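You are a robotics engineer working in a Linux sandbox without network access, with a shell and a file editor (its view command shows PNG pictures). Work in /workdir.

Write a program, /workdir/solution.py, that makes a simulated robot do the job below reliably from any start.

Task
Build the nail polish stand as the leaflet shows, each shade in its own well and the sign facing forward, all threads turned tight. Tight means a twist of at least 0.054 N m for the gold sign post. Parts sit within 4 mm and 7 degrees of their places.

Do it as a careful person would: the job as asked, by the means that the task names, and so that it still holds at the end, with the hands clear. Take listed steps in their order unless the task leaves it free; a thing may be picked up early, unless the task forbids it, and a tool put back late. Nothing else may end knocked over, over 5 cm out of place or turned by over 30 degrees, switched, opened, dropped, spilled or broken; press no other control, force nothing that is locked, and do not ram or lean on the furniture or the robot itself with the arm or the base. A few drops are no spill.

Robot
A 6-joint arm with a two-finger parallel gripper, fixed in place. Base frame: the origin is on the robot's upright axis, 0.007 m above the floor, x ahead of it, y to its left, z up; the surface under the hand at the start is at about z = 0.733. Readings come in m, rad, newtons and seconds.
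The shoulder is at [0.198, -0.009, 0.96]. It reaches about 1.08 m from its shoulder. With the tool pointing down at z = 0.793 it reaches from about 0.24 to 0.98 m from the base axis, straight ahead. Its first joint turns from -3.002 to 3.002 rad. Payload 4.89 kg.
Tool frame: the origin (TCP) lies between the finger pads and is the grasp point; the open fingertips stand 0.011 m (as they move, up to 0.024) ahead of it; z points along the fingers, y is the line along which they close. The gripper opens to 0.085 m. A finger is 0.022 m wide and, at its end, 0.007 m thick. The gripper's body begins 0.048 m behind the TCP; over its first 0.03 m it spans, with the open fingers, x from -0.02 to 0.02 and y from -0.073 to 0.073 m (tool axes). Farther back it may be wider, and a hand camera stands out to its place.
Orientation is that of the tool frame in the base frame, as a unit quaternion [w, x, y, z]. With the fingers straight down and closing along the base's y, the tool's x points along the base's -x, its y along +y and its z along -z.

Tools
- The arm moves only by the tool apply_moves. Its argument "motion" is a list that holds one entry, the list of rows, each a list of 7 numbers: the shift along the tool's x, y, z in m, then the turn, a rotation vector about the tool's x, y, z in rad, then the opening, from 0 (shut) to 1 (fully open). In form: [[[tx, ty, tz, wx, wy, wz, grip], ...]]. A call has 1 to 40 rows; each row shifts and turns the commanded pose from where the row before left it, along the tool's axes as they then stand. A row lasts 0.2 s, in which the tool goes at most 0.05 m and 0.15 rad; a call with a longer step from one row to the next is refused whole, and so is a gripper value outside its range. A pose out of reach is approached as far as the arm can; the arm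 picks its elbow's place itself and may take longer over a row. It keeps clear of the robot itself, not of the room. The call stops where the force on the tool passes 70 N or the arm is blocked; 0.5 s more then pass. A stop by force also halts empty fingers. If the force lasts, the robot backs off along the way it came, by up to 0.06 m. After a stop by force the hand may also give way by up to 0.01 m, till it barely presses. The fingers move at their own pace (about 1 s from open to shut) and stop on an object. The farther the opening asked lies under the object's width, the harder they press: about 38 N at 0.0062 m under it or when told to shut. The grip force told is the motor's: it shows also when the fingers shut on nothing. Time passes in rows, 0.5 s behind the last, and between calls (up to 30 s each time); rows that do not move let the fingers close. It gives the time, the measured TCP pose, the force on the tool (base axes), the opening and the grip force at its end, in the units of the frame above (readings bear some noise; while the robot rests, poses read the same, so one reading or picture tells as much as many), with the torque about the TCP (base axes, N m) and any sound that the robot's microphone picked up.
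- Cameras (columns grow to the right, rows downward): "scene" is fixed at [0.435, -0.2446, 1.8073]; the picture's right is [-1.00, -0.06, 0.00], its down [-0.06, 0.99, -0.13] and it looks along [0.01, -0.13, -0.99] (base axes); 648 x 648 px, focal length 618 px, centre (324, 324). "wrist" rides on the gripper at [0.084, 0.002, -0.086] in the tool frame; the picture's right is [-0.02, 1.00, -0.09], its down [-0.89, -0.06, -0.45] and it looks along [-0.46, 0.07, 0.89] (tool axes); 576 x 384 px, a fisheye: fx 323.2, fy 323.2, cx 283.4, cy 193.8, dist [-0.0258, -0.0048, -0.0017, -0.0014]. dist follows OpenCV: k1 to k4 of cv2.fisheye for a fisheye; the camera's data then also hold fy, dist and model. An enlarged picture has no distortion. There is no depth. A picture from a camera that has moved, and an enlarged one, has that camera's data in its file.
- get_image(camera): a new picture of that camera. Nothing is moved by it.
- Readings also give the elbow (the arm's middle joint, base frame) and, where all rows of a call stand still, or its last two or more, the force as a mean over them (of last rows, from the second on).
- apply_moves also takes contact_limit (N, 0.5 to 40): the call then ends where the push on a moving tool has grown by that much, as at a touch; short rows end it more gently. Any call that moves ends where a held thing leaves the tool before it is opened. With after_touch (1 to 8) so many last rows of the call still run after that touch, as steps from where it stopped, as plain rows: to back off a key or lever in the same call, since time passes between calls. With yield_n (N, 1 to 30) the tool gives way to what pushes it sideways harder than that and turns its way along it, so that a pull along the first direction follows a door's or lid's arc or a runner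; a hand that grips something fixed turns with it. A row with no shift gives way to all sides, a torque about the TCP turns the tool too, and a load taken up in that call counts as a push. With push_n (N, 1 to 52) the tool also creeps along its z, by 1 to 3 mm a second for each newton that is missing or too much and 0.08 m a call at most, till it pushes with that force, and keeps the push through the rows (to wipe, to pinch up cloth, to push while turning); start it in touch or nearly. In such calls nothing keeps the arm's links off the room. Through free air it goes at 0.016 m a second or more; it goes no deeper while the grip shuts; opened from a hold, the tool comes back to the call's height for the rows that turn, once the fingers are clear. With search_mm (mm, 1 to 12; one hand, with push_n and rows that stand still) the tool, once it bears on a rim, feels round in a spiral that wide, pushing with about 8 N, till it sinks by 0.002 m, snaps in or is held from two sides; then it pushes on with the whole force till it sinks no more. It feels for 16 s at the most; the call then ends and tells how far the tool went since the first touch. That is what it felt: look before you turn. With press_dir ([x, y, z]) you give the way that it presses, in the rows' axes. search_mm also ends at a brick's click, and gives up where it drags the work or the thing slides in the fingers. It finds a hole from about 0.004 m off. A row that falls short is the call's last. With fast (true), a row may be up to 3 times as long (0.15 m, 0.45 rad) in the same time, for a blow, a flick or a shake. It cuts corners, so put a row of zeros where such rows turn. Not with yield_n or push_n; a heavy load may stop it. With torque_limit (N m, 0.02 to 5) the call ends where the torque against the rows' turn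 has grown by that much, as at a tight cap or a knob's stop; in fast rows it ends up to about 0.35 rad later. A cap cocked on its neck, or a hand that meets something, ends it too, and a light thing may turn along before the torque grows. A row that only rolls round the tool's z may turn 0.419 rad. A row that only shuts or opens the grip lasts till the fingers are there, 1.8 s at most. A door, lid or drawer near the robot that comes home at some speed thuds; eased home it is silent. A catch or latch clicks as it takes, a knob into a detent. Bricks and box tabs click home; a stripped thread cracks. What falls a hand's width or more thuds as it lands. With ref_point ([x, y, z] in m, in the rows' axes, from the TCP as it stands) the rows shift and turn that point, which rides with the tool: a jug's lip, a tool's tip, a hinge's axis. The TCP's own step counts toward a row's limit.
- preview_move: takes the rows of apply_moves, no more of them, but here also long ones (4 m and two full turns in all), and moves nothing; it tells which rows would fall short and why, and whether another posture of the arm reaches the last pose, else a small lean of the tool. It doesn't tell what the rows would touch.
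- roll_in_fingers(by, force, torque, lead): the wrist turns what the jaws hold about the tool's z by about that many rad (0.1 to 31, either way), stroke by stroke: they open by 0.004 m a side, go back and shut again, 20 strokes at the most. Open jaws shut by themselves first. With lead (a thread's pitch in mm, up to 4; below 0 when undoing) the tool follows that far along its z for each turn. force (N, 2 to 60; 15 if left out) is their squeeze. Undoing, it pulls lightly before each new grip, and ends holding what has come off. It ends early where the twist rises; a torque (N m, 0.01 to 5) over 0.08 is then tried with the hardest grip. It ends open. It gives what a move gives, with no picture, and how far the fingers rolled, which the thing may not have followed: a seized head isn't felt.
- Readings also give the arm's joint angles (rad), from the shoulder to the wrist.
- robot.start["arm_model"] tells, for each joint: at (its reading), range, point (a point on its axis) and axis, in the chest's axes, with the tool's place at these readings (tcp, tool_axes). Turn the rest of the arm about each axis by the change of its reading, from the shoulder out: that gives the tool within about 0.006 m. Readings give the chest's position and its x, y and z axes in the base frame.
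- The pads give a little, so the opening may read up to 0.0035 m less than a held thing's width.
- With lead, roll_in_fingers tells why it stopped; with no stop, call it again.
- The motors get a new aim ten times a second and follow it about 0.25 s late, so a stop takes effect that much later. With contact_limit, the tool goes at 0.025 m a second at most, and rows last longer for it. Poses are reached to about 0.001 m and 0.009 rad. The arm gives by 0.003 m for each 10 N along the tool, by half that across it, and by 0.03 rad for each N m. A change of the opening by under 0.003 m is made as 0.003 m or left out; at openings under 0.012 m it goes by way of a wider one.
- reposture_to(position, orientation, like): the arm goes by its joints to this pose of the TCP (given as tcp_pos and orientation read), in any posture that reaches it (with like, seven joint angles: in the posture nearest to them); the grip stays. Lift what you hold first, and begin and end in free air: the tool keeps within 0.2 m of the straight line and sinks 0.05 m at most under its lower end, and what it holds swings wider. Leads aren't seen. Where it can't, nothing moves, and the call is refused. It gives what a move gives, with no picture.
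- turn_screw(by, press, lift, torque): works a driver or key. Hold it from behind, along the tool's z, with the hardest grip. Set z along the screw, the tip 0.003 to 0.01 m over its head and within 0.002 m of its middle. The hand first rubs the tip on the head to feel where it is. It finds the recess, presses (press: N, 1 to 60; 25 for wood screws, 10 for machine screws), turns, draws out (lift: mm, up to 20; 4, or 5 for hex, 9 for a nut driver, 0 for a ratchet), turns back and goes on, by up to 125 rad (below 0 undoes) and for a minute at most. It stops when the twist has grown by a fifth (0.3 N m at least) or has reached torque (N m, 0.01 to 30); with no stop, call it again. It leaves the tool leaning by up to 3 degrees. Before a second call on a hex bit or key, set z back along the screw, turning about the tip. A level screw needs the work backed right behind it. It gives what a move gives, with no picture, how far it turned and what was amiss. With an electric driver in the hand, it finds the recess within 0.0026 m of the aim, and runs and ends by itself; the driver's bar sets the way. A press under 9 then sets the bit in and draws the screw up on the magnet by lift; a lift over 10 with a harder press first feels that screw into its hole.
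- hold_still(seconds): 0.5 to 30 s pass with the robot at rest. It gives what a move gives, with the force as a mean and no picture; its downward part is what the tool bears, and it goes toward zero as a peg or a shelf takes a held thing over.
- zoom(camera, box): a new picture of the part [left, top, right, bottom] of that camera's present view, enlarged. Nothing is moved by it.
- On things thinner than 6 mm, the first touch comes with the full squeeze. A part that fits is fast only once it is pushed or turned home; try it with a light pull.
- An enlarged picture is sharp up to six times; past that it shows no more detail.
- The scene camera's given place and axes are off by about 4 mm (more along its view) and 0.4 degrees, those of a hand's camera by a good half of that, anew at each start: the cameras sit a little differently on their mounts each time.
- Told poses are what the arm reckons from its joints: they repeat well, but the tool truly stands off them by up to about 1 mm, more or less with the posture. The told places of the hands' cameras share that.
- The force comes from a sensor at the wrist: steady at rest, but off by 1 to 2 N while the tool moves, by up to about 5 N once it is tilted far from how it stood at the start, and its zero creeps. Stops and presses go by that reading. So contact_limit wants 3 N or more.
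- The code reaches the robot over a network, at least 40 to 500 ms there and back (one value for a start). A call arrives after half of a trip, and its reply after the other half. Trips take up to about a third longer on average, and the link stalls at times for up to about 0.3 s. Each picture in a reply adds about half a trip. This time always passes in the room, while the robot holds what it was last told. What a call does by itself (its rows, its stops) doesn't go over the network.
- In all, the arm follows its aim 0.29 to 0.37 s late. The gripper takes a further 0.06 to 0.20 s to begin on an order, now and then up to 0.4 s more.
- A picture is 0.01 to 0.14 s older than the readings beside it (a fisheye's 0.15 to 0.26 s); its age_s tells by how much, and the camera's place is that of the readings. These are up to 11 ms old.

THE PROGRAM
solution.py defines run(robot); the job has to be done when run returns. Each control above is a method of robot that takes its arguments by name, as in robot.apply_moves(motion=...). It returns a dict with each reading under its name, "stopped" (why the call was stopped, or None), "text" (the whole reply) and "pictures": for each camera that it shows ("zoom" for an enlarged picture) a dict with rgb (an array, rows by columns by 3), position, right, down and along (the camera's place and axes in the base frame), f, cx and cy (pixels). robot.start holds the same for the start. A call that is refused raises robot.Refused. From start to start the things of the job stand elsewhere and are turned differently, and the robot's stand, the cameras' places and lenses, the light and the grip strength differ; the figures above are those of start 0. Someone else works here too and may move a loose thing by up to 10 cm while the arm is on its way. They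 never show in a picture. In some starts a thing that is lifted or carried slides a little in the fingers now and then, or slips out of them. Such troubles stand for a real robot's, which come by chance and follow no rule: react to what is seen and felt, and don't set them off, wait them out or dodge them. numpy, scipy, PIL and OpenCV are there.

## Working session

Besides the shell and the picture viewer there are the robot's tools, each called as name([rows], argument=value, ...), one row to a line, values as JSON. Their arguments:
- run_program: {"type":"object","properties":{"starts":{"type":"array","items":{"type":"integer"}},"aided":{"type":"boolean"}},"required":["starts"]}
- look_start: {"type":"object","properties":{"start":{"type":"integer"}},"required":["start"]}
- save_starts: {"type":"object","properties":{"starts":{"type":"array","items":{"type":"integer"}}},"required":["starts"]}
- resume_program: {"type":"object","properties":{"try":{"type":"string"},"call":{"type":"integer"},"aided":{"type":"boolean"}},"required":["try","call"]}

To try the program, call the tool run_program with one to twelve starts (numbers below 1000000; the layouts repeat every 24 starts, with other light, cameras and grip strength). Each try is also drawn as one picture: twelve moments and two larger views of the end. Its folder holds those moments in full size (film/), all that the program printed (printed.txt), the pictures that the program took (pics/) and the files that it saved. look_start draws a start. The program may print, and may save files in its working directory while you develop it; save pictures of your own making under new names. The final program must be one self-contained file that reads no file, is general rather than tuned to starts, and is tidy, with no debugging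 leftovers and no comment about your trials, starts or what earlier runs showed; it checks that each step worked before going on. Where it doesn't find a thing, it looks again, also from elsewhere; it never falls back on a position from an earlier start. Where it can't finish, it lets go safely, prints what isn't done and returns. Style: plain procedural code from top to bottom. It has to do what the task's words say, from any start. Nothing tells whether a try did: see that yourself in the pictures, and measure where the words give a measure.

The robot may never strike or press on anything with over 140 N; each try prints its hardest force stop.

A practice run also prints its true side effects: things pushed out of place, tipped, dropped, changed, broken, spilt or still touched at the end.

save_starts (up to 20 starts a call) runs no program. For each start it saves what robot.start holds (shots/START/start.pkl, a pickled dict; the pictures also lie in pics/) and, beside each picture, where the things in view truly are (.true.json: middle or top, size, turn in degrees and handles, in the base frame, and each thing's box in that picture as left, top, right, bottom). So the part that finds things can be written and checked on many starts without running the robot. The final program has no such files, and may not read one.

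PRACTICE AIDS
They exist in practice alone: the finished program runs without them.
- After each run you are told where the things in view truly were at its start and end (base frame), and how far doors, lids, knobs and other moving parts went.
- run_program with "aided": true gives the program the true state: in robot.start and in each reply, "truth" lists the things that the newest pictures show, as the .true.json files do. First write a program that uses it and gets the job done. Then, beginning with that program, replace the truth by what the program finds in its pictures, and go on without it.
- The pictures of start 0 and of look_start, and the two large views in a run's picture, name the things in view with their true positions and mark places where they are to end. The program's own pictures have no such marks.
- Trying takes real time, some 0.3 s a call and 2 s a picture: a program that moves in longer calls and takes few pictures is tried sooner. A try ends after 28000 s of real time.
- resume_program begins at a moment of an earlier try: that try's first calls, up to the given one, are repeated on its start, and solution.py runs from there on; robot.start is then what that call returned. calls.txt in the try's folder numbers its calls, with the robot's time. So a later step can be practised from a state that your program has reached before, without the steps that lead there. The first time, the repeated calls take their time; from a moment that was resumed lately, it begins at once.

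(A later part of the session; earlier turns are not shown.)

```bash
cd /workdir && ls && wc -l src/*.py && cat build.sh
```

```text
__pycache__
ba.py
build.sh
data
dev.py
ed.py
exp
lg
lib.py
mock.py
mont.py
pics
runs
shots
sm.py
solution.py
src
src_v1
src_v2
src_v3
src_v4
start0
sv.py
tmp
undef.py
   86 src/10_basics.py
  148 src/20_motion.py
   83 src/30_camera.py
  285 src/40_shapes.py
  149 src/45_fit.py
   49 src/50_find.py
  175 src/55_detect.py
   63 src/60_shades.py
  116 src/65_travel.py
  200 src/70_survey.py
  189 src/75_grasp.py
  172 src/80_handle.py
  225 src/90_build.py
 1940 total
#!/bin/bash
# build.sh [extra files]: lib.py = src without dev lines; solution.py = src + extras; no extras = final
cd /workdir; cat src/*.py | grep -v '# dev$' > lib.py
if [ $# = 0 ]; then cp lib.py solution.py; else cat src/*.py "$@" > solution.py; fi; python3 -m py_compile solution.py lib.py
```

```bash
cd /workdir && cat src/90_build.py
```

```text
# ------------------------------------------------------------------- building

def list_steps(order):
    """The leaflet's steps: which part goes where on the plate, its feet, and how deep they go in."""
    steps, centre, ends = [], np.zeros((1, 3)), np.array([[-1], [1]])
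    hands, rows = ((-1, "left"), (1, "right")), ("front", "middle", "back")
    treads = size("first_h") - size("slot_h") + size("step_h") * np.arange(3)

    def add(label, name, place, feet, depth):
        steps.append(dict(label=label, name=name, place=pose(place), feet=feet, depth=depth))

    for end, hand in hands:
        add(f"{hand} post", "post", [end * size("stud_x"), size("stud_y"), 0], centre, size("stud_h"))
    for end, hand in hands:
        add(f"{hand} side", "side", [end * size("slot_x"), size("slot_y"), -size("slot_h")],
            ends * [0, size("tongue_l"), 0], size("slot_h"))
    for row in range(3):
        add(f"{rows[row]} rail", "rail", [0, well_place(row, 0)[1], treads[row]],
            ends * [size("slot_x"), 0, 0], size("tab_h"))
    for row in (2, 1, 0):
        for column in range(4):
            name = order[4 * row + column] + " bottle"
            add(name, name, [*well_place(row, column), treads[row] + size("rail_h") - size("well_h")],
                centre, size("well_h"))
    add("sign", "sign", [0, size("stud_y"), size("post_h")], ends * [size("stud_x"), 0, 0],
        size("pin_h") - size("post_h"))
    return steps


def seat_of(step, rise=0.0):
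    return shifted(BENCH["plate"]["pose"] @ step["place"], UP * rise)


def sight_seat(step):
    """Refit the stand in a picture of a step's place; returns whether it is there."""
    return fit_stand([shoot(carry(seat_of(step, step["depth"]), step["feet"]), 0.06)])


def gaps_under(part, step):
    """How far each foot of a part stands above its seat."""
    return carry(part["pose"], step["feet"])[:, 2] - seat_of(step)[2, 3]


def insert(part, step):
    """Carry the held part to its place on the stand; returns whether it is far enough in to be let go."""
    depth = step["depth"]
    if not (fly(seat_of(step, depth + 0.045) @ inverse(ARM["hold"])) and measure_hold()):
        return False
    if not sight_seat(step):
        find_stand()
        if not (ARM["held"] and fly(seat_of(step, depth + 0.045) @ inverse(ARM["hold"])) and measure_hold()):
            return False
    glide(seat_of(step, depth + 0.012) @ inverse(ARM["hold"]))
    for attempt in range(6):
        if not measure_hold():
            return False
        sight_seat(step)
        aside = 0.7 * MM * np.sqrt(max(0, attempt - 1)) * turn(UP * 2.4 * attempt)[0]
        line_up(part, shifted(seat_of(step, depth + 2.5 * MM), aside), step["feet"])
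        if ARM["held"]:
            press_down(part, seat_of(step))
        if ARM["held"] and gaps_under(part, step).min() > 0.6 * depth and part["kind"] not in ("rail", "sign"):
            feel_in()
        if not measure_hold():
            return False
        gaps = gaps_under(part, step)
        log("    gaps", (gaps / MM).round(1))  # dev
        if gaps.max() < 0.6 * depth:
            dev_seated(part, step)  # dev
            return True
        # A part that holds fast under a light pull is in, but cocked, and settles once it is free.
        if glide(shifted(ARM["aim"], UP * (depth + 6 * MM - gaps.min())), 0.004, contact_limit=6)["stopped"]:
            log("  STUCK", ARM["reply"]["stopped"])  # dev
            return bool(ARM["held"])
    return False


def fasten(post, seat):
    """Screw a post that is set on its stud tight, taking it anew if it is not held along its axis."""
    if ARM["hold"][2, 2] > -np.cos(0.02) or length(carry(inverse(post["pose"]), ARM["tool"][:3, 3])[:2]) > 1.5 * MM:
        log("  REGRASP", six(ARM["hold"]))  # dev
        post["pose"] = shifted(seat, UP * (post["pose"][2, 3] - seat[2, 3]))
        let_go()
        plan = plan_move(post, [post["pose"]], 0.05, 0)
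        if plan["total"] == np.inf or not reach_for(post, plan):
            return False
    return screw_tight()


def in_place(part, step):
    """Whether a part's pose is that of a step's seat, upright or leaning in its play."""
    feet = carry(part["pose"], step["feet"])
    return part["pose"][2, 2] > np.cos(0.1) and any(
        np.linalg.norm(feet - carry(seat, step["feet"]), axis=1).max() < 2.8 * MM
        for seat in alike(part["kind"], seat_of(step)))


def shown_seated(part, step, views):
    """Whether these views show a part in its place."""
    part["pose"] = seat_of(step)
    there = confirm(part, views, [0.002] * 3 + [0.03] * 3, 6 * MM, (0, 0.055)) and in_place(part, step)
    part["pose"] = seat_of(step)
    return there


def seated(part, step):
    """Whether a part that was just let go is in its place; in doubt it gets a closer look."""
    for closer in (False, True):
        part["pose"] = seat_of(step)
        views = close_views(part) if closer else [shoot(outline_of(part), 0.04)]
        fit_stand(views)
        if shown_seated(part, step, views):
            return True
    return False


def fit_in(part, plan, step):
    """Take a part to its place on the stand; returns whether it is seen to sit there."""
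    step["place"] = inverse(BENCH["plate"]["pose"]) @ plan["seat"]
    done = pick(part, plan) and insert(part, step) and (part["kind"] != "post" or fasten(part, seat_of(step)))
    if ARM["held"] and not done:
        put_back()
    let_go()
    return done and seated(part, step)


def parts_for(step):
    return [part for part in parts_being("loose") if part["name"] == step["name"]]


def build_in(step):
    """Do one step of the leaflet, starting over where a part was moved or has slipped; returns the part."""
    for attempt in range(10):
        in_the_way = [part for part in parts_for(step)
                      if beyond("plate", carry(inverse(BENCH["plate"]["pose"]), outline_of(part))).min() < 0]
        for part in in_the_way:
            if part["kind"] != "post" and in_place(part, step):
                return part
        plan = min((next_move(part, seat_of(step), attempt) for part in in_the_way or parts_for(step)),
                   key=lambda each: each["total"])
        if plan["total"] == np.inf:
            raise RuntimeError(f"the {step['name']} lies where the hand cannot take it")
        part = plan["part"]
        log("STEP", step["label"], attempt, loc(part), plan["final"], "cost %.2f total %.2f spare %.3f" % (plan["cost"], plan["total"], plan["open"] - plan["width"]), "" if plan["final"] else loc(dict(pose=plan["seat"])))  # dev
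        if not plan["final"]:
            relocate(part, plan)
        elif fit_in(part, plan, step):
            return part
        else:
            find_again(part)
    raise RuntimeError(f"the {step['name']} would not go into its place")


def fetch_early(steps):
    """Bring nearer the far parts that the arm could not reach past the stand when their turn comes."""
    stand = []
    for step in steps:
        for attempt in range(3):
            plan = min((plan_early(part, stand, attempt) for part in parts_for(step)),
                       key=lambda each: each["total"])
            if plan["total"] == np.inf:
                break
            log("STEP", "early " + step["label"], attempt, loc(plan["part"]), "cost %.2f total %.2f" % (plan["cost"], plan["total"]), loc(dict(pose=plan["seat"])))  # dev
            relocate(plan["part"], plan)
        stand.append(dict(parts_for(step)[0], state="built", pose=seat_of(step)))


def inspect(steps):
    """Look the stand over from all sides, and reopen the steps whose parts have left their places."""
    views = find_stand()
    lost = [step for step in steps if step["name"] != "post"
            and not (shown_seated(step["part"], step, views) or seated(step["part"], step))]
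    for part in [step.pop("part") for step in lost]:
        find_again(part)


def open_steps(steps):
    return [step for step in steps if "part" not in step]


def build(steps):
    """Do the steps in their order and check that all of them still hold."""
    for _ in range(2):
        for step in open_steps(steps):
            step["part"] = build_in(step)
            step["part"].update(state="built", pose=seat_of(step))
            save("step")  # dev
        inspect(steps)
        if not open_steps(steps):
            return
    raise RuntimeError("some parts do not stay in their places")


def withdraw():
    """Put back whatever is still held and lift the hand clear."""
    if ARM["held"]:
        put_back()
        let_go()
    glide(drawn_in(shifted(ARM["aim"], UP * max(0.0, SURFACE + 0.38 - ARM["aim"][2, 3]))))


def run(robot):
    robot = Proxy(robot)  # dev
    wake(robot)
    BENCH.update(colours={})
    steps = [dict(label="the whole stand")]
    try:
        views = find_plate()
        order = read_leaflet()
        views += overviews(stations_all_over(0.0))
        calibrate(views)
        take_stock(views, TABLE)
        BENCH["order"] = order; save("stock")  # dev
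        steps = list_steps(order)
        steps = dev_steps(steps)  # dev
        fetch_early(steps)
        build(steps)
        print("The stand is built.")
    except (RuntimeError, ValueError, robot.Refused) as trouble:
        log(traceback.format_exc())  # dev
        undone = [step["label"] for step in open_steps(steps)] + ["the closing check"]
        print(f"Stopped: {trouble}. Not done: {', '.join(undone)}.")
    withdraw()
```

```bash
cd /workdir && ./build.sh exp/hook.py && python3 undef.py; cat src/10_basics.py src/20_motion.py src/30_camera.py
```

```text
"""Build the nail polish stand shown on the leaflet.

The hand camera is calibrated on the base plate, every part is found by fitting
its shape to pictures, and each one is then picked, measured in the fingers,
fitted by touch and checked. Poses are 4 x 4 matrices in the robot's base frame.
"""
from functools import lru_cache
from itertools import product

import cv2
import numpy as np
from numpy.linalg import inv as inverse
from scipy import ndimage
from scipy.linalg import eigvalsh
from scipy.optimize import linear_sum_assignment
from scipy.spatial.transform import Rotation

MM = 0.001
UP = np.array([0.0, 0.0, 1.0])
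JAW = 0.085
SURFACE = 0.733
STRETCH = 0.99
TIGHT = 0.054

# What the program knows of the robot and of the bench; filled in by run().
ARM = {}
BENCH = {}


# ------------------------------------------------------------------ geometry

def turn(vector):
    return Rotation.from_rotvec(vector).as_matrix()


def turn_vector(matrix):
    return Rotation.from_matrix(matrix).as_rotvec()


def pose(position=(0, 0, 0), axes=np.eye(3)):
    result = np.eye(4)
    result[:3, :3] = axes
    result[:3, 3] = position
    return result


def level_pose(position, yaw):
    return pose(position, turn(UP * yaw))


def carry(frame, points):
    """Points given in a frame, expressed in that frame's parent."""
    return np.asarray(points, float) @ frame[:3, :3].T + frame[:3, 3]


def shifted(frame, shift):
    return pose(frame[:3, 3] + shift, frame[:3, :3])


def unit(vectors):
    vectors = np.asarray(vectors, float)
    return vectors / (np.linalg.norm(vectors, axis=-1, keepdims=True) + 1e-12)


def length(vector):
    return float(np.linalg.norm(vector))


def heading(vector):
    return float(np.arctan2(vector[1], vector[0]))


def wrap(angle):
    return (angle + np.pi) % (2 * np.pi) - np.pi


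def swing(start, end):
    """Rotation vector of the shortest turn from one direction to another."""
    axis = np.cross(start, end)
    return unit(axis) * np.arctan2(length(axis), np.dot(start, end))


def hand_axes(yaw, pitch=0.0):
    """Fingers down and the camera looking toward yaw; pitch lowers its gaze."""
    return turn(UP * yaw) @ np.diag([-1.0, 1.0, -1.0]) @ turn([0, pitch, 0])


# -------------------------------------------------------------------- motion

def note(reply):
    """Keep the newest readings."""
    w, x, y, z = reply["orientation"]
    ARM["reply"] = reply
    ARM["tool"] = pose(reply["tcp_pos"], Rotation.from_quat([x, y, z, w]).as_matrix())
    ARM["width"] = reply["grip_width"]
    return reply


def wake(robot):
    """Take the arm's dimensions and first readings."""
    model = robot.start["arm_model"]
    point, across = np.array(model["point"]), np.array(model["axis"][1])
    ARM.update(
        robot=robot,
        root=np.array(robot.start["chest position"]) + point[0],
        upper=length(np.cross(point[3] - point[1], across)),
        fore=length(np.cross(point[4] - point[3], across)),
        offset=float((point[6] - point[0]) @ across),
        wrist=abs((point[6] - point[5]) @ model["axis"][5]),
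        hand=abs((model["tcp"] - point[5]) @ model["axis"][6]),
        fisheye=robot.start["pictures"]["wrist"], lens=np.eye(4), mounts=[], held=None)
    note(robot.start)
    ARM.update(aim=ARM["tool"], trust=0, grip=min(1.0, ARM["width"] / JAW))
    learn_mount(ARM["fisheye"])


def posture(tool):
    """First and last joint angle, stretch of the arm and its joints' places for a tool pose."""
    along = tool[:3, 2]
    wrist = tool[:3, 3] - ARM["hand"] * along
    radius = length((wrist - ARM["root"])[:2])
    waist = heading(wrist - ARM["root"]) - np.arcsin(min(1.0, ARM["offset"] / radius))
    across = np.array([-np.sin(waist), np.cos(waist), 0.0])
    back = unit(np.cross(across, along))
    knuckle = wrist + ARM["wrist"] * back
    chord = knuckle - ARM["offset"] * across - ARM["root"]
    share = 0.5 + (ARM["upper"] ** 2 - ARM["fore"] ** 2) / (2 * chord @ chord)
    bend = np.sqrt(max(0.0, ARM["upper"] ** 2 - share ** 2 * chord @ chord))
    elbow = ARM["root"] + share * chord + bend * np.cross(unit(chord), across)
    roll = np.arctan2(tool[:3, 0] @ np.cross(along, back), tool[:3, 0] @ back)
    return dict(waist=waist, roll=roll, winding=waist - roll, radius=radius, skew=abs(across @ along),
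                stretch=length(chord) / (ARM["upper"] + ARM["fore"]),
                places=np.array([wrist, knuckle, ARM["root"] + chord, elbow]))


def reachable(tool):
    """Whether the arm can take a pose with room to spare, clear of its own camera mast."""
    joints = posture(tool)
    mast = -1.89 if joints["radius"] > 0.47 else -1.83 if joints["places"][0, 2] < 1.35 else -1.45
    return (0.25 < joints["stretch"] < STRETCH and joints["radius"] > 0.27 and joints["waist"] > mast
            and joints["skew"] < 0.9 and abs(joints["roll"]) < 2.98)


def drawn_in(tool):
    """A pose moved toward the robot as far as the arm's length demands."""
    inward = np.append(unit(ARM["root"][:2] - tool[:2, 3]), 0)
    for _ in range(100):
        if posture(tool)["stretch"] < STRETCH:
            break
        tool = shifted(tool, 2 * MM * inward)
    return tool


def send(path, rest=3, **options):
    """Run the tool along poses, one row each, then let it rest for some rows."""
    rows, last = [], ARM["aim"]
    for frame in path:
        step = inverse(last) @ frame
        rows.append([*step[:3, 3], *turn_vector(step[:3, :3]), ARM["grip"]])
        last = frame
    rows += [[0, 0, 0, 0, 0, 0, ARM["grip"]]] * rest
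    for first in range(0, len(rows), 40):
        batch = np.array(rows[first:first + 40], float).tolist()
        reply = note(ARM["robot"].apply_moves(motion=[batch], **options))
        if reply["stopped"]:
            break
    # The joints move in small steps, so the commanded pose is a running mean of readings.
    miss = inverse(last) @ ARM["tool"]
    astray = length(miss[:3, 3]) > 2.5 * MM or length(turn_vector(miss[:3, :3])) > 0.025
    ARM["trust"] = 1 if reply["stopped"] or astray or "push_n" in options else min(ARM["trust"] + 1, 4)
    ARM["aim"] = last @ pose(miss[:3, 3] / ARM["trust"],
                             turn(turn_vector(miss[:3, :3]) / ARM["trust"]))
    if ARM["held"]:
        ARM["held"]["pose"] = ARM["tool"] @ ARM["hold"]
        if not gripping():
            ARM["held"] = None
    return reply


def gripping():
    """Whether the jaws stand at the width of what they were to take."""
    return -3.5 * MM < ARM["width"] - ARM["span"] < 2.5 * MM


def eased(rows):
    """Fractions of a move that starts and ends gently."""
    count = int(np.ceil(rows))
    if count < 2:
        return np.array([1.0])
    pace = np.array([0.35, 0.7] + [1.0] * (count - 2) + [0.7, 0.35])
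    return np.cumsum(pace) / pace.sum()


def line(start, end, step=0.02, angle=0.12):
    shift = end[:3, 3] - start[:3, 3]
    spin = turn_vector(start[:3, :3].T @ end[:3, :3])
    return [pose(start[:3, 3] + share * shift, start[:3, :3] @ turn(share * spin))
            for share in eased(max(length(shift) / step, length(spin) / angle))]


def sweep(start, end, bow):
    """Poses between two far ones on a way bowed aside, turning as the last joint allows."""
    leans, yaws, windings, wrists = [], [], [], []
    for frame in (start, end):
        lean = swing(-UP, frame[:3, 2])
        joints = posture(frame)
        leans.append(lean)
        yaws.append(heading(turn(-lean) @ -frame[:3, 0]))
        windings.append(joints["winding"])
        wrists.append((joints["places"][0] - ARM["root"])[:2])
    winding = windings[1] - windings[0]
    spin = winding + wrap(yaws[1] - yaws[0] - winding)
    nearest = min(length(wrists[0]), length(wrists[1]), 0.36)
    path, aside = [], bow * unit(wrists[1] - wrists[0])[::-1] * [1, -1]
    for share in eased(max(np.hypot(length(end[:3, 3] - start[:3, 3]), 2.5 * bow) / 0.03,
                           (abs(spin) + length(leans[1] - leans[0])) / 0.14)):
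        axes = turn(leans[0] + share * (leans[1] - leans[0])) @ hand_axes(yaws[0] + share * spin)
        wrist = wrists[0] + share * (wrists[1] - wrists[0]) + np.sin(np.pi * share) * aside
        wrist = ARM["root"][:2] + unit(wrist) * max(nearest, length(wrist))
        height = start[2, 3] + share * (end[2, 3] - start[2, 3])
        frame = pose([*(wrist + ARM["hand"] * axes[:2, 2]), height], axes)
        path += line(path[-1] if path else start, drawn_in(frame), 0.045, 0.145)
    return path


def glide(target, step=0.02, rest=3, **options):
    """Move straight to a nearby pose."""
    return send(line(ARM["aim"], target, step), rest, **options)


def set_jaws(width, rest=4):
    ARM["grip"] = float(np.clip(width / JAW, 0, 1))
    return send([], rest)


# ------------------------------------------------------------------- cameras

def told_pose(picture):
    axes = np.column_stack([picture["right"], picture["down"], picture["along"]])
    return pose(picture["position"], Rotation.from_matrix(axes).as_matrix())


def learn_mount(picture):
    """Average the hand camera's told place on the tool over all pictures."""
    ARM["mounts"].append(inverse(ARM["tool"]) @ told_pose(picture))
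    mean = np.median(ARM["mounts"], axis=0)
    ARM["mount"] = pose(mean[:3, 3], Rotation.from_matrix(mean[:3, :3]).as_matrix())


def make_view(picture):
    """A picture with what is needed to project into it."""
    return dict(pose=told_pose(picture), f=picture["f"], rgb=np.asarray(picture["rgb"], np.float32),
                centre=np.array([picture["cx"], picture["cy"]]) - 0.5)


def project(view, points):
    """Pixels of base frame points, and whether they lie in the picture."""
    local = (np.asarray(points, float) - view["pose"][:3, 3]) @ view["pose"][:3, :3]
    pixels = view["f"] * local[..., :2] / np.maximum(local[..., 2:], 1e-3) + view["centre"]
    size = np.array(view["rgb"].shape[1::-1])
    return pixels, (local[..., 2] > 0.02) & np.all((pixels > 2) & (pixels < size - 3), axis=-1)


def rays_through(view, pixels):
    return np.column_stack([(pixels - view["centre"]) / view["f"], np.ones(len(pixels))]) @ view["pose"][:3, :3].T


def sample(image, pixels):
    """Image values at pixels of any array shape."""
    flat = np.clip(pixels, -9, 9999).reshape(-1, 2).astype(np.float32)
    padded = np.zeros((len(flat) // 1024 * 1024 + 1024, 2), np.float32)
    padded[:len(flat)] = flat
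    values = cv2.remap(image, padded.reshape(-1, 1024, 2), None, cv2.INTER_LINEAR,
                       borderMode=cv2.BORDER_REPLICATE)
    return values.reshape(len(padded), -1)[:len(flat)].reshape(pixels.shape[:-1] + image.shape[2:])


def camera_on(tool):
    return tool @ ARM["mount"] @ ARM["lens"]


def shoot_window(middle, half):
    """Enlarged hand picture of a square window, given as tangents off the camera's axis."""
    lens = ARM["fisheye"]
    centre = np.array([lens["cx"], lens["cy"]])
    size = np.array(lens["rgb"].shape[1::-1])
    half = max(half, size[0] / lens["f"] / 12)
    ticks = np.linspace(-half, half, 9)
    grid = np.stack(np.meshgrid(ticks, ticks), axis=-1) + middle
    angle = np.arctan(np.linalg.norm(grid, axis=-1, keepdims=True))
    bent = angle * (1 + sum(k * angle ** (2 * i + 2) for i, k in enumerate(lens["dist"])))
    pixels = centre + lens["f"] * bent * unit(grid)
    low = np.clip([pixels[:, 0, 0].max(), pixels[0, :, 1].max()], 0, size - 30)
    high = np.clip([pixels[:, -1, 0].min(), pixels[-1, :, 1].min()], low + 30, size)
    box = [int(round(value)) for value in (*low, *high)]
    picture = ARM["robot"].zoom(camera="wrist", box=box)["pictures"]["zoom"]
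    learn_mount(picture)
    told = told_pose(picture)
    tool = told @ inverse(ARM["mount"])
    return dict(make_view(picture), told=told, pose=told @ ARM["lens"], tool=tool,
                hand=placed(gripper_solids(ARM["width"]), tool))


def shoot(points, margin=0.01):
    """Enlarged hand picture that holds these points."""
    local = carry(inverse(camera_on(ARM["tool"])), np.reshape(points, (-1, 3)))
    depth = np.maximum(local[:, 2:], 0.03)
    low = np.clip(((local[:, :2] - margin) / depth).min(axis=0), -1.2, 1.2)
    high = np.clip(((local[:, :2] + margin) / depth).max(axis=0), -1.2, 1.2)
    return shoot_window((low + high) / 2, (high - low).max() / 2)


def viewpoint(target, yaw, pitch, distance):
    """Tool pose that puts a point this far from the camera, a little above its axis."""
    camera = camera_on(pose(axes=hand_axes(yaw, pitch)))
    return pose(target - carry(camera, unit([0, -0.2, 1]) * distance), hand_axes(yaw, pitch))
```

```bash
cd /workdir && cat src/65_travel.py src/75_grasp.py src/80_handle.py
```

```text
# ------------------------------------------------------- moving over the bench

def load_points(width=None):
    """Points on the hand and on what it holds, in the tool frame."""
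    points = hand_points(round((ARM["width"] if width is None else width) / MM))
    if not ARM["held"]:
        return points
    return np.concatenate([points, outline_of(dict(ARM["held"], pose=ARM["hold"]))])


def room(points, obstacles, enough=0.04):
    """The least distance from these points to the obstacles, counted up to enough."""
    frames, halves, _ = obstacles
    extents = np.einsum("nij,nj->ni", np.abs(frames[:, :3, :3]), halves) + enough
    low, high = frames[:, :3, 3] - extents, frames[:, :3, 3] + extents
    near = np.all((low < points.max(axis=0)) & (high > points.min(axis=0)), axis=1)
    if not near.any():
        return enough
    points = points[points[:, 2] < high[near, 2].max()]
    return min(enough, distances([column[near] for column in obstacles], points).min())


def arm_room(tool, obstacles):
    """How far the wrist and the forearm stay from the obstacles at a tool pose."""
    places = posture(tool)["places"]
    tubes = np.linspace([carry(tool, [0, 0, -0.2]), *places[:-1]], places, 14).reshape(-1, 3)
    return min(room(places[:3], obstacles, 0.1) - 0.068, room(tubes, obstacles, 0.08) - 0.047)


def skyline():
    """Height of the tallest loose part, wherever it may have been moved."""
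    tops = [outline_of(part)[:, 2].max() for part in parts_being("loose") if part is not ARM["held"]]
    return max(tops + [BENCH["mat"][2, 3] + BENCH["unseen"]])


def above(tool, width=None):
    """A pose raised until the hand and its load are over every loose part."""
    lowest = carry(tool, load_points(width))[:, 2].min()
    return drawn_in(shifted(tool, UP * max(0.03, skyline() + 0.02 - lowest)))


def is_clear(path, points, obstacles):
    """Whether the hand and the arm pass everything along a path; its slow ends may be tighter."""
    for before, after in zip(path, path[1:]):
        for frame in line(before, after, 0.015, 0.07):
            from_end = min(length((frame - end)[:2, 3]) + 0.1 * length((frame - end)[:3, 0])
                           for end in (path[0], path[-1]))
            wanted = min(0.02, 0.008 + 0.08 * from_end)
            if min(room(carry(frame, points), obstacles, wanted), arm_room(frame, obstacles)) < wanted:
                return False
    return True


def fly(target):
    """Go to a pose by the lowest way that clears everything; returns whether it was reached."""
    start, points, obstacles = ARM["aim"], load_points(), bodies(BENCH["parts"], ARM["held"])
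    lowest = [carry(frame, points)[:, 2].min() for frame in (start, target)]
    distance = length((target - start)[:2, 3])
    far = distance > 0.03 or length(turn_vector(start[:3, :3].T @ target[:3, :3])) > 0.3
    levels = (skyline() + 0.02 if far else min(lowest)) + np.arange(0, 0.3, 0.015)
    bows = (0, 0.035, -0.035, 0.07, -0.07) if ARM["held"] and distance > 0.15 else (0,)
    for level, bow in [*product(levels, bows), (levels[-1], 0)]:
        raised = [drawn_in(shifted(frame, UP * max(0, level - low)))
                  for frame, low in zip((start, target), lowest)]
        path = sweep(*raised, bow)
        if (not bow or all(map(reachable, path))) and is_clear(raised[:1] + path, points, obstacles):
            break
    if ARM["held"]: log("  level", round(level - BENCH["mat"][2, 3], 3), bow, len(path))  # dev
    reply = send(line(start, raised[0]) + path + line(raised[1], target), 4)
    if reply["stopped"] or length((ARM["tool"] - target)[:3, 3]) > 0.01: log("  FLY", reply["stopped"], six(inverse(target) @ ARM["tool"]), ARM["tool"][:3, 3])  # dev
    return not reply["stopped"] and length((ARM["tool"] - target)[:3, 3]) < 0.01


def look_at(target, yaw, pitch, distance):
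    """Bring the camera to the nearest possible viewpoint; yaw counts from the mat's rear."""
    points, obstacles, floor = load_points(), bodies(BENCH["parts"], ARM["held"]), skyline() + 0.03
    yaw += heading(BENCH["mat"][:3, 1])
    changes = [(turned, tipped) for turned in np.arange(-3, 3.1, 0.25)
               for tipped in np.arange(-0.8, 0.8, 0.1) if -0.5 < pitch + tipped < 0.45]
    for turned, tipped in sorted(changes, key=lambda change: 0.5 * abs(change[0]) + abs(change[1])):
        for farther in (0, 0.05, 0.1):
            tool = viewpoint(target, yaw + turned, pitch + tipped, distance + farther)
            hand = carry(tool, points)
            if (reachable(tool) and hand[:, 2].min() > floor and room(hand, obstacles) > 0.03
                    and carry(inverse(BENCH["mat"]), hand)[:, 1].max() < 0.36):
                return fly(tool)
    return False


def overviews(stations):
    """Wide pictures of places on the table, given as x, y, yaw and pitch."""
    return [shoot_window(np.array([0, -0.17]), 0.5) for x, y, yaw, pitch in stations
            if look_at(carry(BENCH["mat"], [x, y, 0]), yaw, pitch, 0.42)]


def stations_round(point):
    """Viewpoints from which one place is seen from all sides."""
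    x, y, _ = carry(inverse(BENCH["mat"]), point)
    return [(x, y, yaw, pitch) for yaw, pitch in ((-2.2, 0), (-1.1, -0.2), (0, 0.2), (1.1, -0.2), (2.2, 0))]


def stations_all_over(turned):
    """Viewpoints from which the whole table is seen from several sides."""
    xs = (0.4, 0.2, 0.0, -0.2, -0.38)
    passes = ((-0.13, 0, 0.15), (0.1, 0, -0.2), (-0.08, -1.4, -0.1), (0.12, -1.9, 0), (0.12, 1.9, 0),
              (-0.08, 1.4, -0.1))
    return [(x, y, turned + yaw, pitch) for index, (y, yaw, pitch) in enumerate(passes)
            for x in (xs[::-1] if index % 2 else xs)]


def close_views(part):
    """Pictures of a part from several sides."""
    return [shoot(outline_of(part), 0.02) for yaw in (-1.6, 0, 1.6)
            if look_at(middle_of(part), yaw, -0.05, 0.27)]


# ------------------------------------------------------------ choosing a grasp

def grips(kind, upright):
    """Where a part can be held: point, closing directions, width, depth of the fingertips, cost."""
    k, quarter = KIT, np.pi / 2
    along_x, along_y, around = [quarter, -quarter], [0, np.pi], np.arange(24) * np.pi / 12
    face, board = (k["sign_front"] + k["sign_back"]) / 2, k["sign_back"] - k["sign_front"]
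    if upright:
        return dict(
            post=[((0, 0, k["post_h"] - 22), around, 2 * k["post_r"], 8, 0)],
            bottle=[((0, 0, k["neck_h"] + 12), around, 2 * k["cap_r"], 8, 0)],
            side=[((0, y, z), [yaw], 2 * k["side_w"], 8, cost + 0.3 * (yaw < 0))
                  for y, z, cost in ((8, 46, 0), (2, 58, 0.4), (40, 80, 0.6)) for yaw in along_x],
            rail=[((x, 0, 11), along_y, 2 * k["rail_y"], 8, abs(x) / 50) for x in (0, -22, 22, -44, 44)],
            sign=[((x, face, k["sign_h"] - 24), along_y, board, 8, abs(x) / 50) for x in (0, -25, 25)])[kind]
    return dict(
        post=[((0, 0, z), along_x, 2 * k["post_r"], 5.2, abs(z - 115) / 60) for z in (115, 140, 90)],
        bottle=[((0, 0, k["neck_h"] + 17), along_x, 2 * k["cap_r"], 9, 0),
                ((0, 0, k["body_h"] - 8), along_x, 2 * k["body_r"], 9, 0.3),
                ((0, 0, k["body_h"] / 2), along_x, 2 * k["body_r"], 9, 0.4)],
        side=[((0, row * k["step_l"], k["first_h"] + (row + 1) * k["step_h"] + 9), along_y, 2 * k["tab_l"], 1.7,
               0.3 * abs(row)) for row in (0, 1)],
        rail=[],
        sign=[((x, 0, k["socket_h"] - 6), along_x, 2 * k["socket_r"], 5.5, 0)
              for x in (-k["stud_x"], k["stud_x"])])[kind]


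def grasps_on(part):
    """Every grasp of a part as it rests, with its pose in the tool frame before and after closing.

    A standing sign that is far off can be taken askew: it tips into line as the jaws shut."""
    upward, metres = part["pose"][2, :3], BENCH["scale"] * MM
    up = np.sign(upward) * (np.abs(upward) == np.abs(upward).max())
    tips = np.arange(-5, 6) * 0.15 if part["kind"] == "sign" and up[2] > 0 else [0.0]
    found = []
    for point, yaws, width, depth, cost in grips(part["kind"], up[2] > 0):
        point, width = np.array(point) * metres, width * metres
        closings = [hand_axes(yaw)[:, 1] for yaw in yaws if abs(hand_axes(yaw)[:, 1] @ up) < 0.01]
        for closing, pitch, tip in product(closings, np.arange(-7, 8) * 0.15, tips):
            axes = np.column_stack([np.cross(up, closing), closing, -up]) @ turn([0, pitch, 0])
            corner, nose = [axes @ [-11 * MM * share, 0, fingertip(width)]
                            for share in (np.sign(pitch), np.clip(pitch / 0.6, -1, 1))]
            hold = inverse(pose(point - nose - up * (depth * metres + up @ (corner - nose)), axes))
            pivot = point + 8 * MM * up
            found.append(dict(hold=hold, take=hold @ pose(pivot, turn([tip, 0, 0])) @ pose(-pivot),
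                              width=width, across=width + 0.04 * abs(tip),
                              cost=cost + abs(pitch) + 2 * abs(tip) + 0.5 * (tip != 0)))
    return found


def way_in(tool):
    """The steepest direction from which the open fingers slide past a part without brushing it."""
    return unit(UP - tool[2, 1] * tool[:3, 1])


def awkwardness(part, frame, hold, width):
    """How tight it is to bring the open hand down round a part at this pose; infinite if too tight."""
    tool = frame @ inverse(hold)
    if tool[2, 2] > -0.45 or not (reachable(tool) and reachable(shifted(tool, UP * 0.07))):
        return np.inf
    hand = carry(tool, hand_points(round(width / MM)))
    floors = parts_of("mat", "plate")
    if room(hand, bodies([dict(part, pose=frame)] + floors), 0.004) < 0.7 * MM:
        return np.inf
    joints = posture(tool)
    others = bodies(parts_of("leaflet", *STOCK), part)
    gap = min(min(room(hand + way_in(tool) * rise, others, 0.015) for rise in (0, 0.015, 0.04)),
              room(hand, bodies(parts_of("leaflet"))) - 0.015,
              arm_room(tool, joined([others, bodies(floors)])) - 0.005)
    if gap < 1.5 * MM:
        return np.inf
    # Other people's things stand at the back of the table, in line with the leaflet.
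    rear = carry(inverse(BENCH["back"]), hand)
    trespass = max(0, np.minimum(rear[:, 1], 0.09 - rear[:, 2]).max())
    return (1.5 * MM / gap - 0.1 + 0.01 * joints["roll"] ** 2 + 0.3 * (abs(joints["roll"]) > 2.85)
            + 8 * max(0, joints["stretch"] - 0.96) + 3 * max(0, 0.36 - joints["stretch"])
            + 0.3 * joints["skew"] + 40 * trespass)


def plan_move(part, seats, lean, doubt):
    """The easiest grasp that takes a part to one of these poses, the tool leaning no more than lean there.

    doubt stirs the grasps' order, so that one that has failed is not tried for ever."""
    best, known = dict(total=np.inf), {}
    chance = np.random.default_rng(doubt)
    grasps = [dict(grasp, cost=grasp["cost"] + 0.1 * doubt * chance.random()) for grasp in grasps_on(part)]
    for grasp in sorted(grasps, key=lambda grasp: grasp["cost"]):
        if grasp["cost"] >= best["total"]:
            break
        ends = [seat for seat in seats if seat[2, :3] @ grasp["hold"][2, :3] < -np.cos(lean)]
        if not ends:
            continue
        cost, width = min((awkwardness(part, part["pose"], grasp["take"], grasp["across"] + spare) + worry,
                           grasp["across"] + spare) for spare, worry in ((0.016, 0), (0.009, 0.1), (0.005, 0.4)))
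        for seat in ends if grasp["cost"] + cost < best["total"] else []:
            key = tuple((seat @ inverse(grasp["hold"])).round(4).ravel())
            if key not in known:
                known[key] = awkwardness(part, seat, grasp["hold"], grasp["width"] + 0.007)
            spin = np.ptp([posture(frame @ inverse(grasp["hold"]))["winding"] for frame in (part["pose"], seat)])
            total = grasp["cost"] + cost + known[key] + 0.04 * spin
            if total < best["total"]:
                best = dict(grasp, total=total, open=width, part=part, seat=seat)
    return best


def alike(kind, frame):
    """The poses in which a part looks the same as in this one."""
    count = 24 if kind in ROUND else 2 if kind == "rail" else 1
    return [frame @ level_pose([0, 0, 0], 2 * np.pi * step / count) for step in range(count)]


def free_places(part, axes, yaws):
    """For each yaw, the roomiest poses on the mat or plate for a part that rests with these axes."""
    rest, obstacles, places = resting(part["kind"], axes), bodies(BENCH["parts"], part), []
    spots = carry(BENCH["mat"], [(x, y, 0) for x in np.arange(-0.33, 0.34, 0.03)
                                 for y in np.arange(-0.13, 0.1, 0.03)])
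    spots[:, 2] = ground(spots)
    for yaw in yaws:
        points, ranked = outline_of(dict(part, pose=level_pose([0, 0, 0], yaw) @ rest))[::3], []
        for spot in spots[spots[:, 2] < BENCH["mat"][2, 3] + MM]:
            taller = [column[obstacles[0][:, 2, 3] > spot[2]] for column in obstacles]
            gap = room(spot + points, taller, 0.07)
            if gap > 0.012 and np.ptp(ground(spot + points + 0.01 * unit(points * [1, 1, 0]))) < MM:
                joints = posture(pose(spot, hand_axes(0)))
                strain = 0.1 * abs(joints["radius"] - 0.55) + 0.1 * max(0, -1.5 - joints["waist"])
                ranked.append((gap - strain, tuple(spot)))
        chosen = []
        for _, spot in sorted(ranked, reverse=True):
            if len(chosen) < 4 and all(length(np.subtract(spot, other)) > 0.1 for other in chosen):
                chosen.append(spot)
        places += [level_pose(spot, yaw) @ rest for spot in chosen]
    return places


def plan_upright(part, seat, doubt):
    """How to take a part straight to its seat, or else to stand it up in a free place."""
    kind = part["kind"]
    stands = kind not in ("post", "side")
    plan = dict(plan_move(part, alike(kind, seat), 0.5 if stands else 1.05, doubt), final=True)
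    if plan["total"] == np.inf and stands:
        places = free_places(part, np.eye(3), [0] if kind in ROUND else np.arange(12) * np.pi / 6)
        plan = plan_move(part, [each for place in places for each in alike(kind, place)], 0.9, doubt)
        plan = dict(plan, total=plan["total"] + 3, final=False)
    return plan


def nearest_rest(part):
    """The axes of the level resting pose that is most like the part's own."""
    return max(resting_poses(part["kind"]), key=lambda rest: rest[2, :3] @ part["pose"][2, :3])[:3, :3]


def next_move(part, seat, doubt):
    """How to take a part toward its seat; one that lies badly is first laid down elsewhere."""
    plan, lying = plan_upright(part, seat, doubt), part["pose"]
    if plan["total"] < np.inf:
        return plan
    toward = heading(ARM["root"] - BENCH["mat"][:3, 3]) - heading(nearest_rest(part)[:, 2])
    for aside in sorted(np.arange(-6, 7) * 0.45, key=abs):
        for place in free_places(part, nearest_rest(part), [toward + aside]):
            shift = plan_move(part, [place], 1.05, doubt)
            if shift["total"] < np.inf:
                part["pose"] = place
                onward = plan_upright(part, seat, 0)
                part["pose"] = lying
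                if onward["total"] < np.inf:
                    return dict(shift, total=shift["total"] + 6, final=False)
    return plan


def taking_cost(part, frame):
    """The cost of the easiest grasp of a part at this pose."""
    best = np.inf
    for grasp in sorted(grasps_on(part), key=lambda grasp: grasp["cost"]):
        if grasp["cost"] < best:
            best = min(best, grasp["cost"] + awkwardness(part, frame, grasp["take"], grasp["across"] + 0.009))
    return best


def plan_early(part, stand, doubt):
    """How to bring a part nearer now, if these parts of the stand would be in the arm's way later."""
    now, bench, places = taking_cost(part, part["pose"]), BENCH["parts"], []
    BENCH["parts"] = bench + stand
    if taking_cost(part, part["pose"]) > max(0.8, now + 0.1):
        places = [place for place in free_places(part, nearest_rest(part), np.arange(24) * np.pi / 12)
                  if taking_cost(part, place) < 0.6]
    BENCH["parts"] = bench
    return plan_move(part, places, 1.05, doubt)


# --------------------------------------------------------------- handling parts

def strayed(part, frame):
    """The farthest that any point of a part lies from where this pose would put it."""
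    points = BENCH["edges"][part["kind"]][:, 0] * (UP if part["kind"] in ROUND else 1)
    return np.linalg.norm(carry(part["pose"], points) - carry(frame, points), axis=1).max()


def confirm(part, views, freedom, slack, leans=(0,)):
    """Refit a part if the views show it about where it should be; returns whether they do."""
    guesses = [dict(part, pose=part["pose"] @ pose(axes=turn([lean, 0, 0]))) for lean in leans]
    for guess in guesses:
        guess["match"] = fit(guess, views, freedom, (0.006, 0.003, 0.002), bodies(BENCH["parts"], part),
                             pose(middle_of(part)))
    seen = max(guesses, key=lambda guess: guess["match"])
    log("  glance", part["name"], views[0]["n"], round(seen["match"], 2), six(inverse(part["pose"]) @ seen["pose"]))  # dev
    there = seen["match"] > 0.5 and strayed(seen, part["pose"]) < slack
    if there:
        part.update(seen)
    return there


def still_there(part):
    return confirm(part, [shoot(outline_of(part), 0.012)], [0.01, 0.01, 0, 0, 0, 0.05], 4 * MM)


def measure_hold():
    """Fit the held part's pose in the fingers; returns whether it is still held.

    A slide has to show clearly to be believed, and so has the turn of a thin part, seen edge on."""
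    part = ARM["held"]
    if not part:
        return False
    view, others = shoot(outline_of(part), 0.012), bodies(BENCH["parts"], part)
    guesses = [([x, 0, z], 0, 0.0005, 0) for x in (0, -0.004, 0.004) for z in (0, 0.003, 0.006, 0.01)]
    guesses += [([0, 0, z], tip, 0.05, 0.1 if ARM["span"] < 0.008 else 0.02)
                for z in (0, 0.008) for tip in (0, -0.1, 0.1, -0.25, 0.25)]
    best = -np.inf
    for slide, tip, play, doubt in guesses:
        seen = dict(part, pose=view["tool"] @ pose(slide, turn([0, tip, 0])) @ ARM["hold"])
        seen["match"] = fit(seen, [view], [0.003, 0.001, 0.003, 0.01, play, 0.01], (0.004, 0.002, 0.001),
                            others, view["tool"])
        score = seen["match"] - doubt - min(0.04, 15 * strayed(seen, view["tool"] @ ARM["hold"]))
        if score > best:
            best = score
            part.update(seen)
    log("  hold", view["n"], round(part["match"], 2), six(inverse(view["tool"]) @ part["pose"] @ inverse(ARM["hold"])), ARM["width"])  # dev
    ARM["hold"] = inverse(view["tool"]) @ part["pose"]
    return True


def reach_for(part, plan):
    """Bring the open fingers round a part, looking on the way; returns whether it is between them."""
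    ARM["grip"] = plan["open"] / JAW
    tool = part["pose"] @ inverse(plan["take"])
    if not (fly(above(shifted(tool, way_in(tool) * 0.025), plan["open"])) and still_there(part)):
        return False
    tool = part["pose"] @ inverse(plan["take"])
    entry = shifted(tool, way_in(tool) * 0.025)
    reply = send(line(ARM["aim"], above(entry)) + line(above(entry), entry) + line(entry, tool), contact_limit=5)
    if reply["stopped"]: log("  touched", six(inverse(tool) @ ARM["tool"]), reply["wrist_force"])  # dev
    blocked = reply["stopped"] and ARM["tool"][2, 3] > tool[2, 3] + 3 * MM
    return not blocked and still_there(part)


def pick(part, plan):
    """Take a part by the planned grasp; returns whether it is in the hand."""
    if not reach_for(part, plan):
        return False
    ARM.update(span=plan["width"], origin=part["pose"])
    set_jaws(0)
    log("  shut", ARM["width"], plan["width"], ARM["reply"]["wrist_force"])  # dev
    if gripping():
        ARM.update(held=part, hold=inverse(ARM["tool"]) @ part["pose"] @ inverse(plan["take"]) @ plan["hold"])
        lifted = shifted(ARM["aim"], UP * 0.015)
        send(line(ARM["aim"], lifted, 0.005) + line(lifted, shifted(lifted, UP * 0.015), 0.01))
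    return measure_hold()


def let_go():
    """Open the jaws a little and rise clear."""
    ARM["held"] = None
    set_jaws(max(ARM["span"] + 0.007, ARM["width"] + 0.006 * (ARM["grip"] == 0)))
    lifted = shifted(ARM["aim"], UP * 0.03)
    send(line(ARM["aim"], lifted, 0.008) + line(lifted, above(lifted)))


def line_up(part, frame, feet):
    """Bring the held part to a pose, correcting until its feet (points of it) stand true."""
    glide(frame @ inverse(ARM["hold"]), 0.008)
    for attempt in range(4):
        misses = (carry(frame, feet) - carry(part["pose"], feet)) * [1, 1, 0]
        log("    miss", (misses[:, :2] @ frame[:2, :2] / MM).round(2).ravel())  # dev
        if not ARM["held"] or np.linalg.norm(misses, axis=1).max() < (0.55 + 0.1 * attempt) * MM:
            break
        spin = turn_vector(frame[:3, :3] @ part["pose"][:3, :3].T) * UP * (len(feet) > 1)
        send([pose(ARM["aim"][:3, 3] + 0.6 * misses.mean(axis=0), turn(0.6 * spin) @ ARM["aim"][:3, :3])])


def press_down(part, seat):
    """Lower the held part straight down until it bears."""
    glide(shifted(ARM["aim"], UP * (seat[2, 3] - 2.5 * MM - part["pose"][2, 3])), 0.002, 2, contact_limit=5)
    log("    pressed", six(inverse(seat) @ part["pose"]), ARM["reply"]["wrist_force"], bool(ARM["reply"]["stopped"]))  # dev


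def feel_in():
    """Let the held part feel its way from the rim that it bears on into the hole."""
    send([], 2, push_n=8, search_mm=4, press_dir=(-ARM["tool"][2, :3]).tolist())
    send([])


def set_down(part, place):
    """Put the held part on the bench; returns whether it got there."""
    if not (fly(shifted(place, UP * 0.03) @ inverse(ARM["hold"])) and measure_hold()):
        return False
    glide(shifted(place, UP * 0.008) @ inverse(ARM["hold"]), 0.008)
    if ARM["held"]:
        press_down(part, place)
    if not ARM["held"]:
        return False
    part["pose"] = place
    return True


def put_back():
    """Set the held part down where it came from, or else upright in a free place."""
    part = ARM["held"]
    for place in [ARM["origin"]] + free_places(part, np.eye(3), np.arange(6) * np.pi / 3):
        if ARM["held"] and awkwardness(part, place, ARM["hold"], ARM["span"] + 0.007) < np.inf:
            if set_down(part, place):
                break


def relocate(part, plan):
    """Set a part down in another place on the bench, and see where it has come to rest."""
    done = pick(part, plan) and set_down(part, plan["seat"])
    if ARM["held"] and not done:
        put_back()
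    let_go()
    if not (done and still_there(part)):
        find_again(part)


def twist(angle, torque):
    """Grip the post anew and turn it slowly; returns whether it resisted with this torque.

    The plate lies loose, so it is pressed onto the mat to keep it from turning along."""
    if posture(ARM["tool"])["roll"] > 2.3:
        glide(ARM["aim"] @ level_pose([0, 0, 0], -1.5))
    set_jaws(0)
    if not gripping():
        return False
    send([], 6, push_n=8)
    before, t0 = ARM["tool"], ARM["reply"]["ft_torque"] + ARM["reply"]["wrist_force"]  # dev
    reply = send([ARM["aim"] @ level_pose([0, 0, 0], angle * row / 36) for row in range(1, 37)], 0,
                 torque_limit=torque, push_n=8)
    log("    twist", torque, turn_vector(before[:3, :3].T @ ARM["tool"][:3, :3])[2], bool(reply["stopped"]), t0, reply["ft_torque"])  # dev
    set_jaws(ARM["span"] + 0.008)
    return "torque" in (reply["stopped"] or "")


def screw_tight():
    """Run the post between the fingers down its stud and twist it home; returns whether it is tight."""
    ARM["held"] = None
    for _ in range(6):
        reply = note(ARM["robot"].roll_in_fingers(by=25, force=4, torque=0.025, lead=0.8))
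        ARM.update(aim=ARM["tool"], trust=1, grip=ARM["width"] / JAW)
        if reply["stopped"] and any(twist(0.54, 1.6 * TIGHT) and twist(0.29, 2.3 * TIGHT) for _ in range(2)):
            return True
    return False
```

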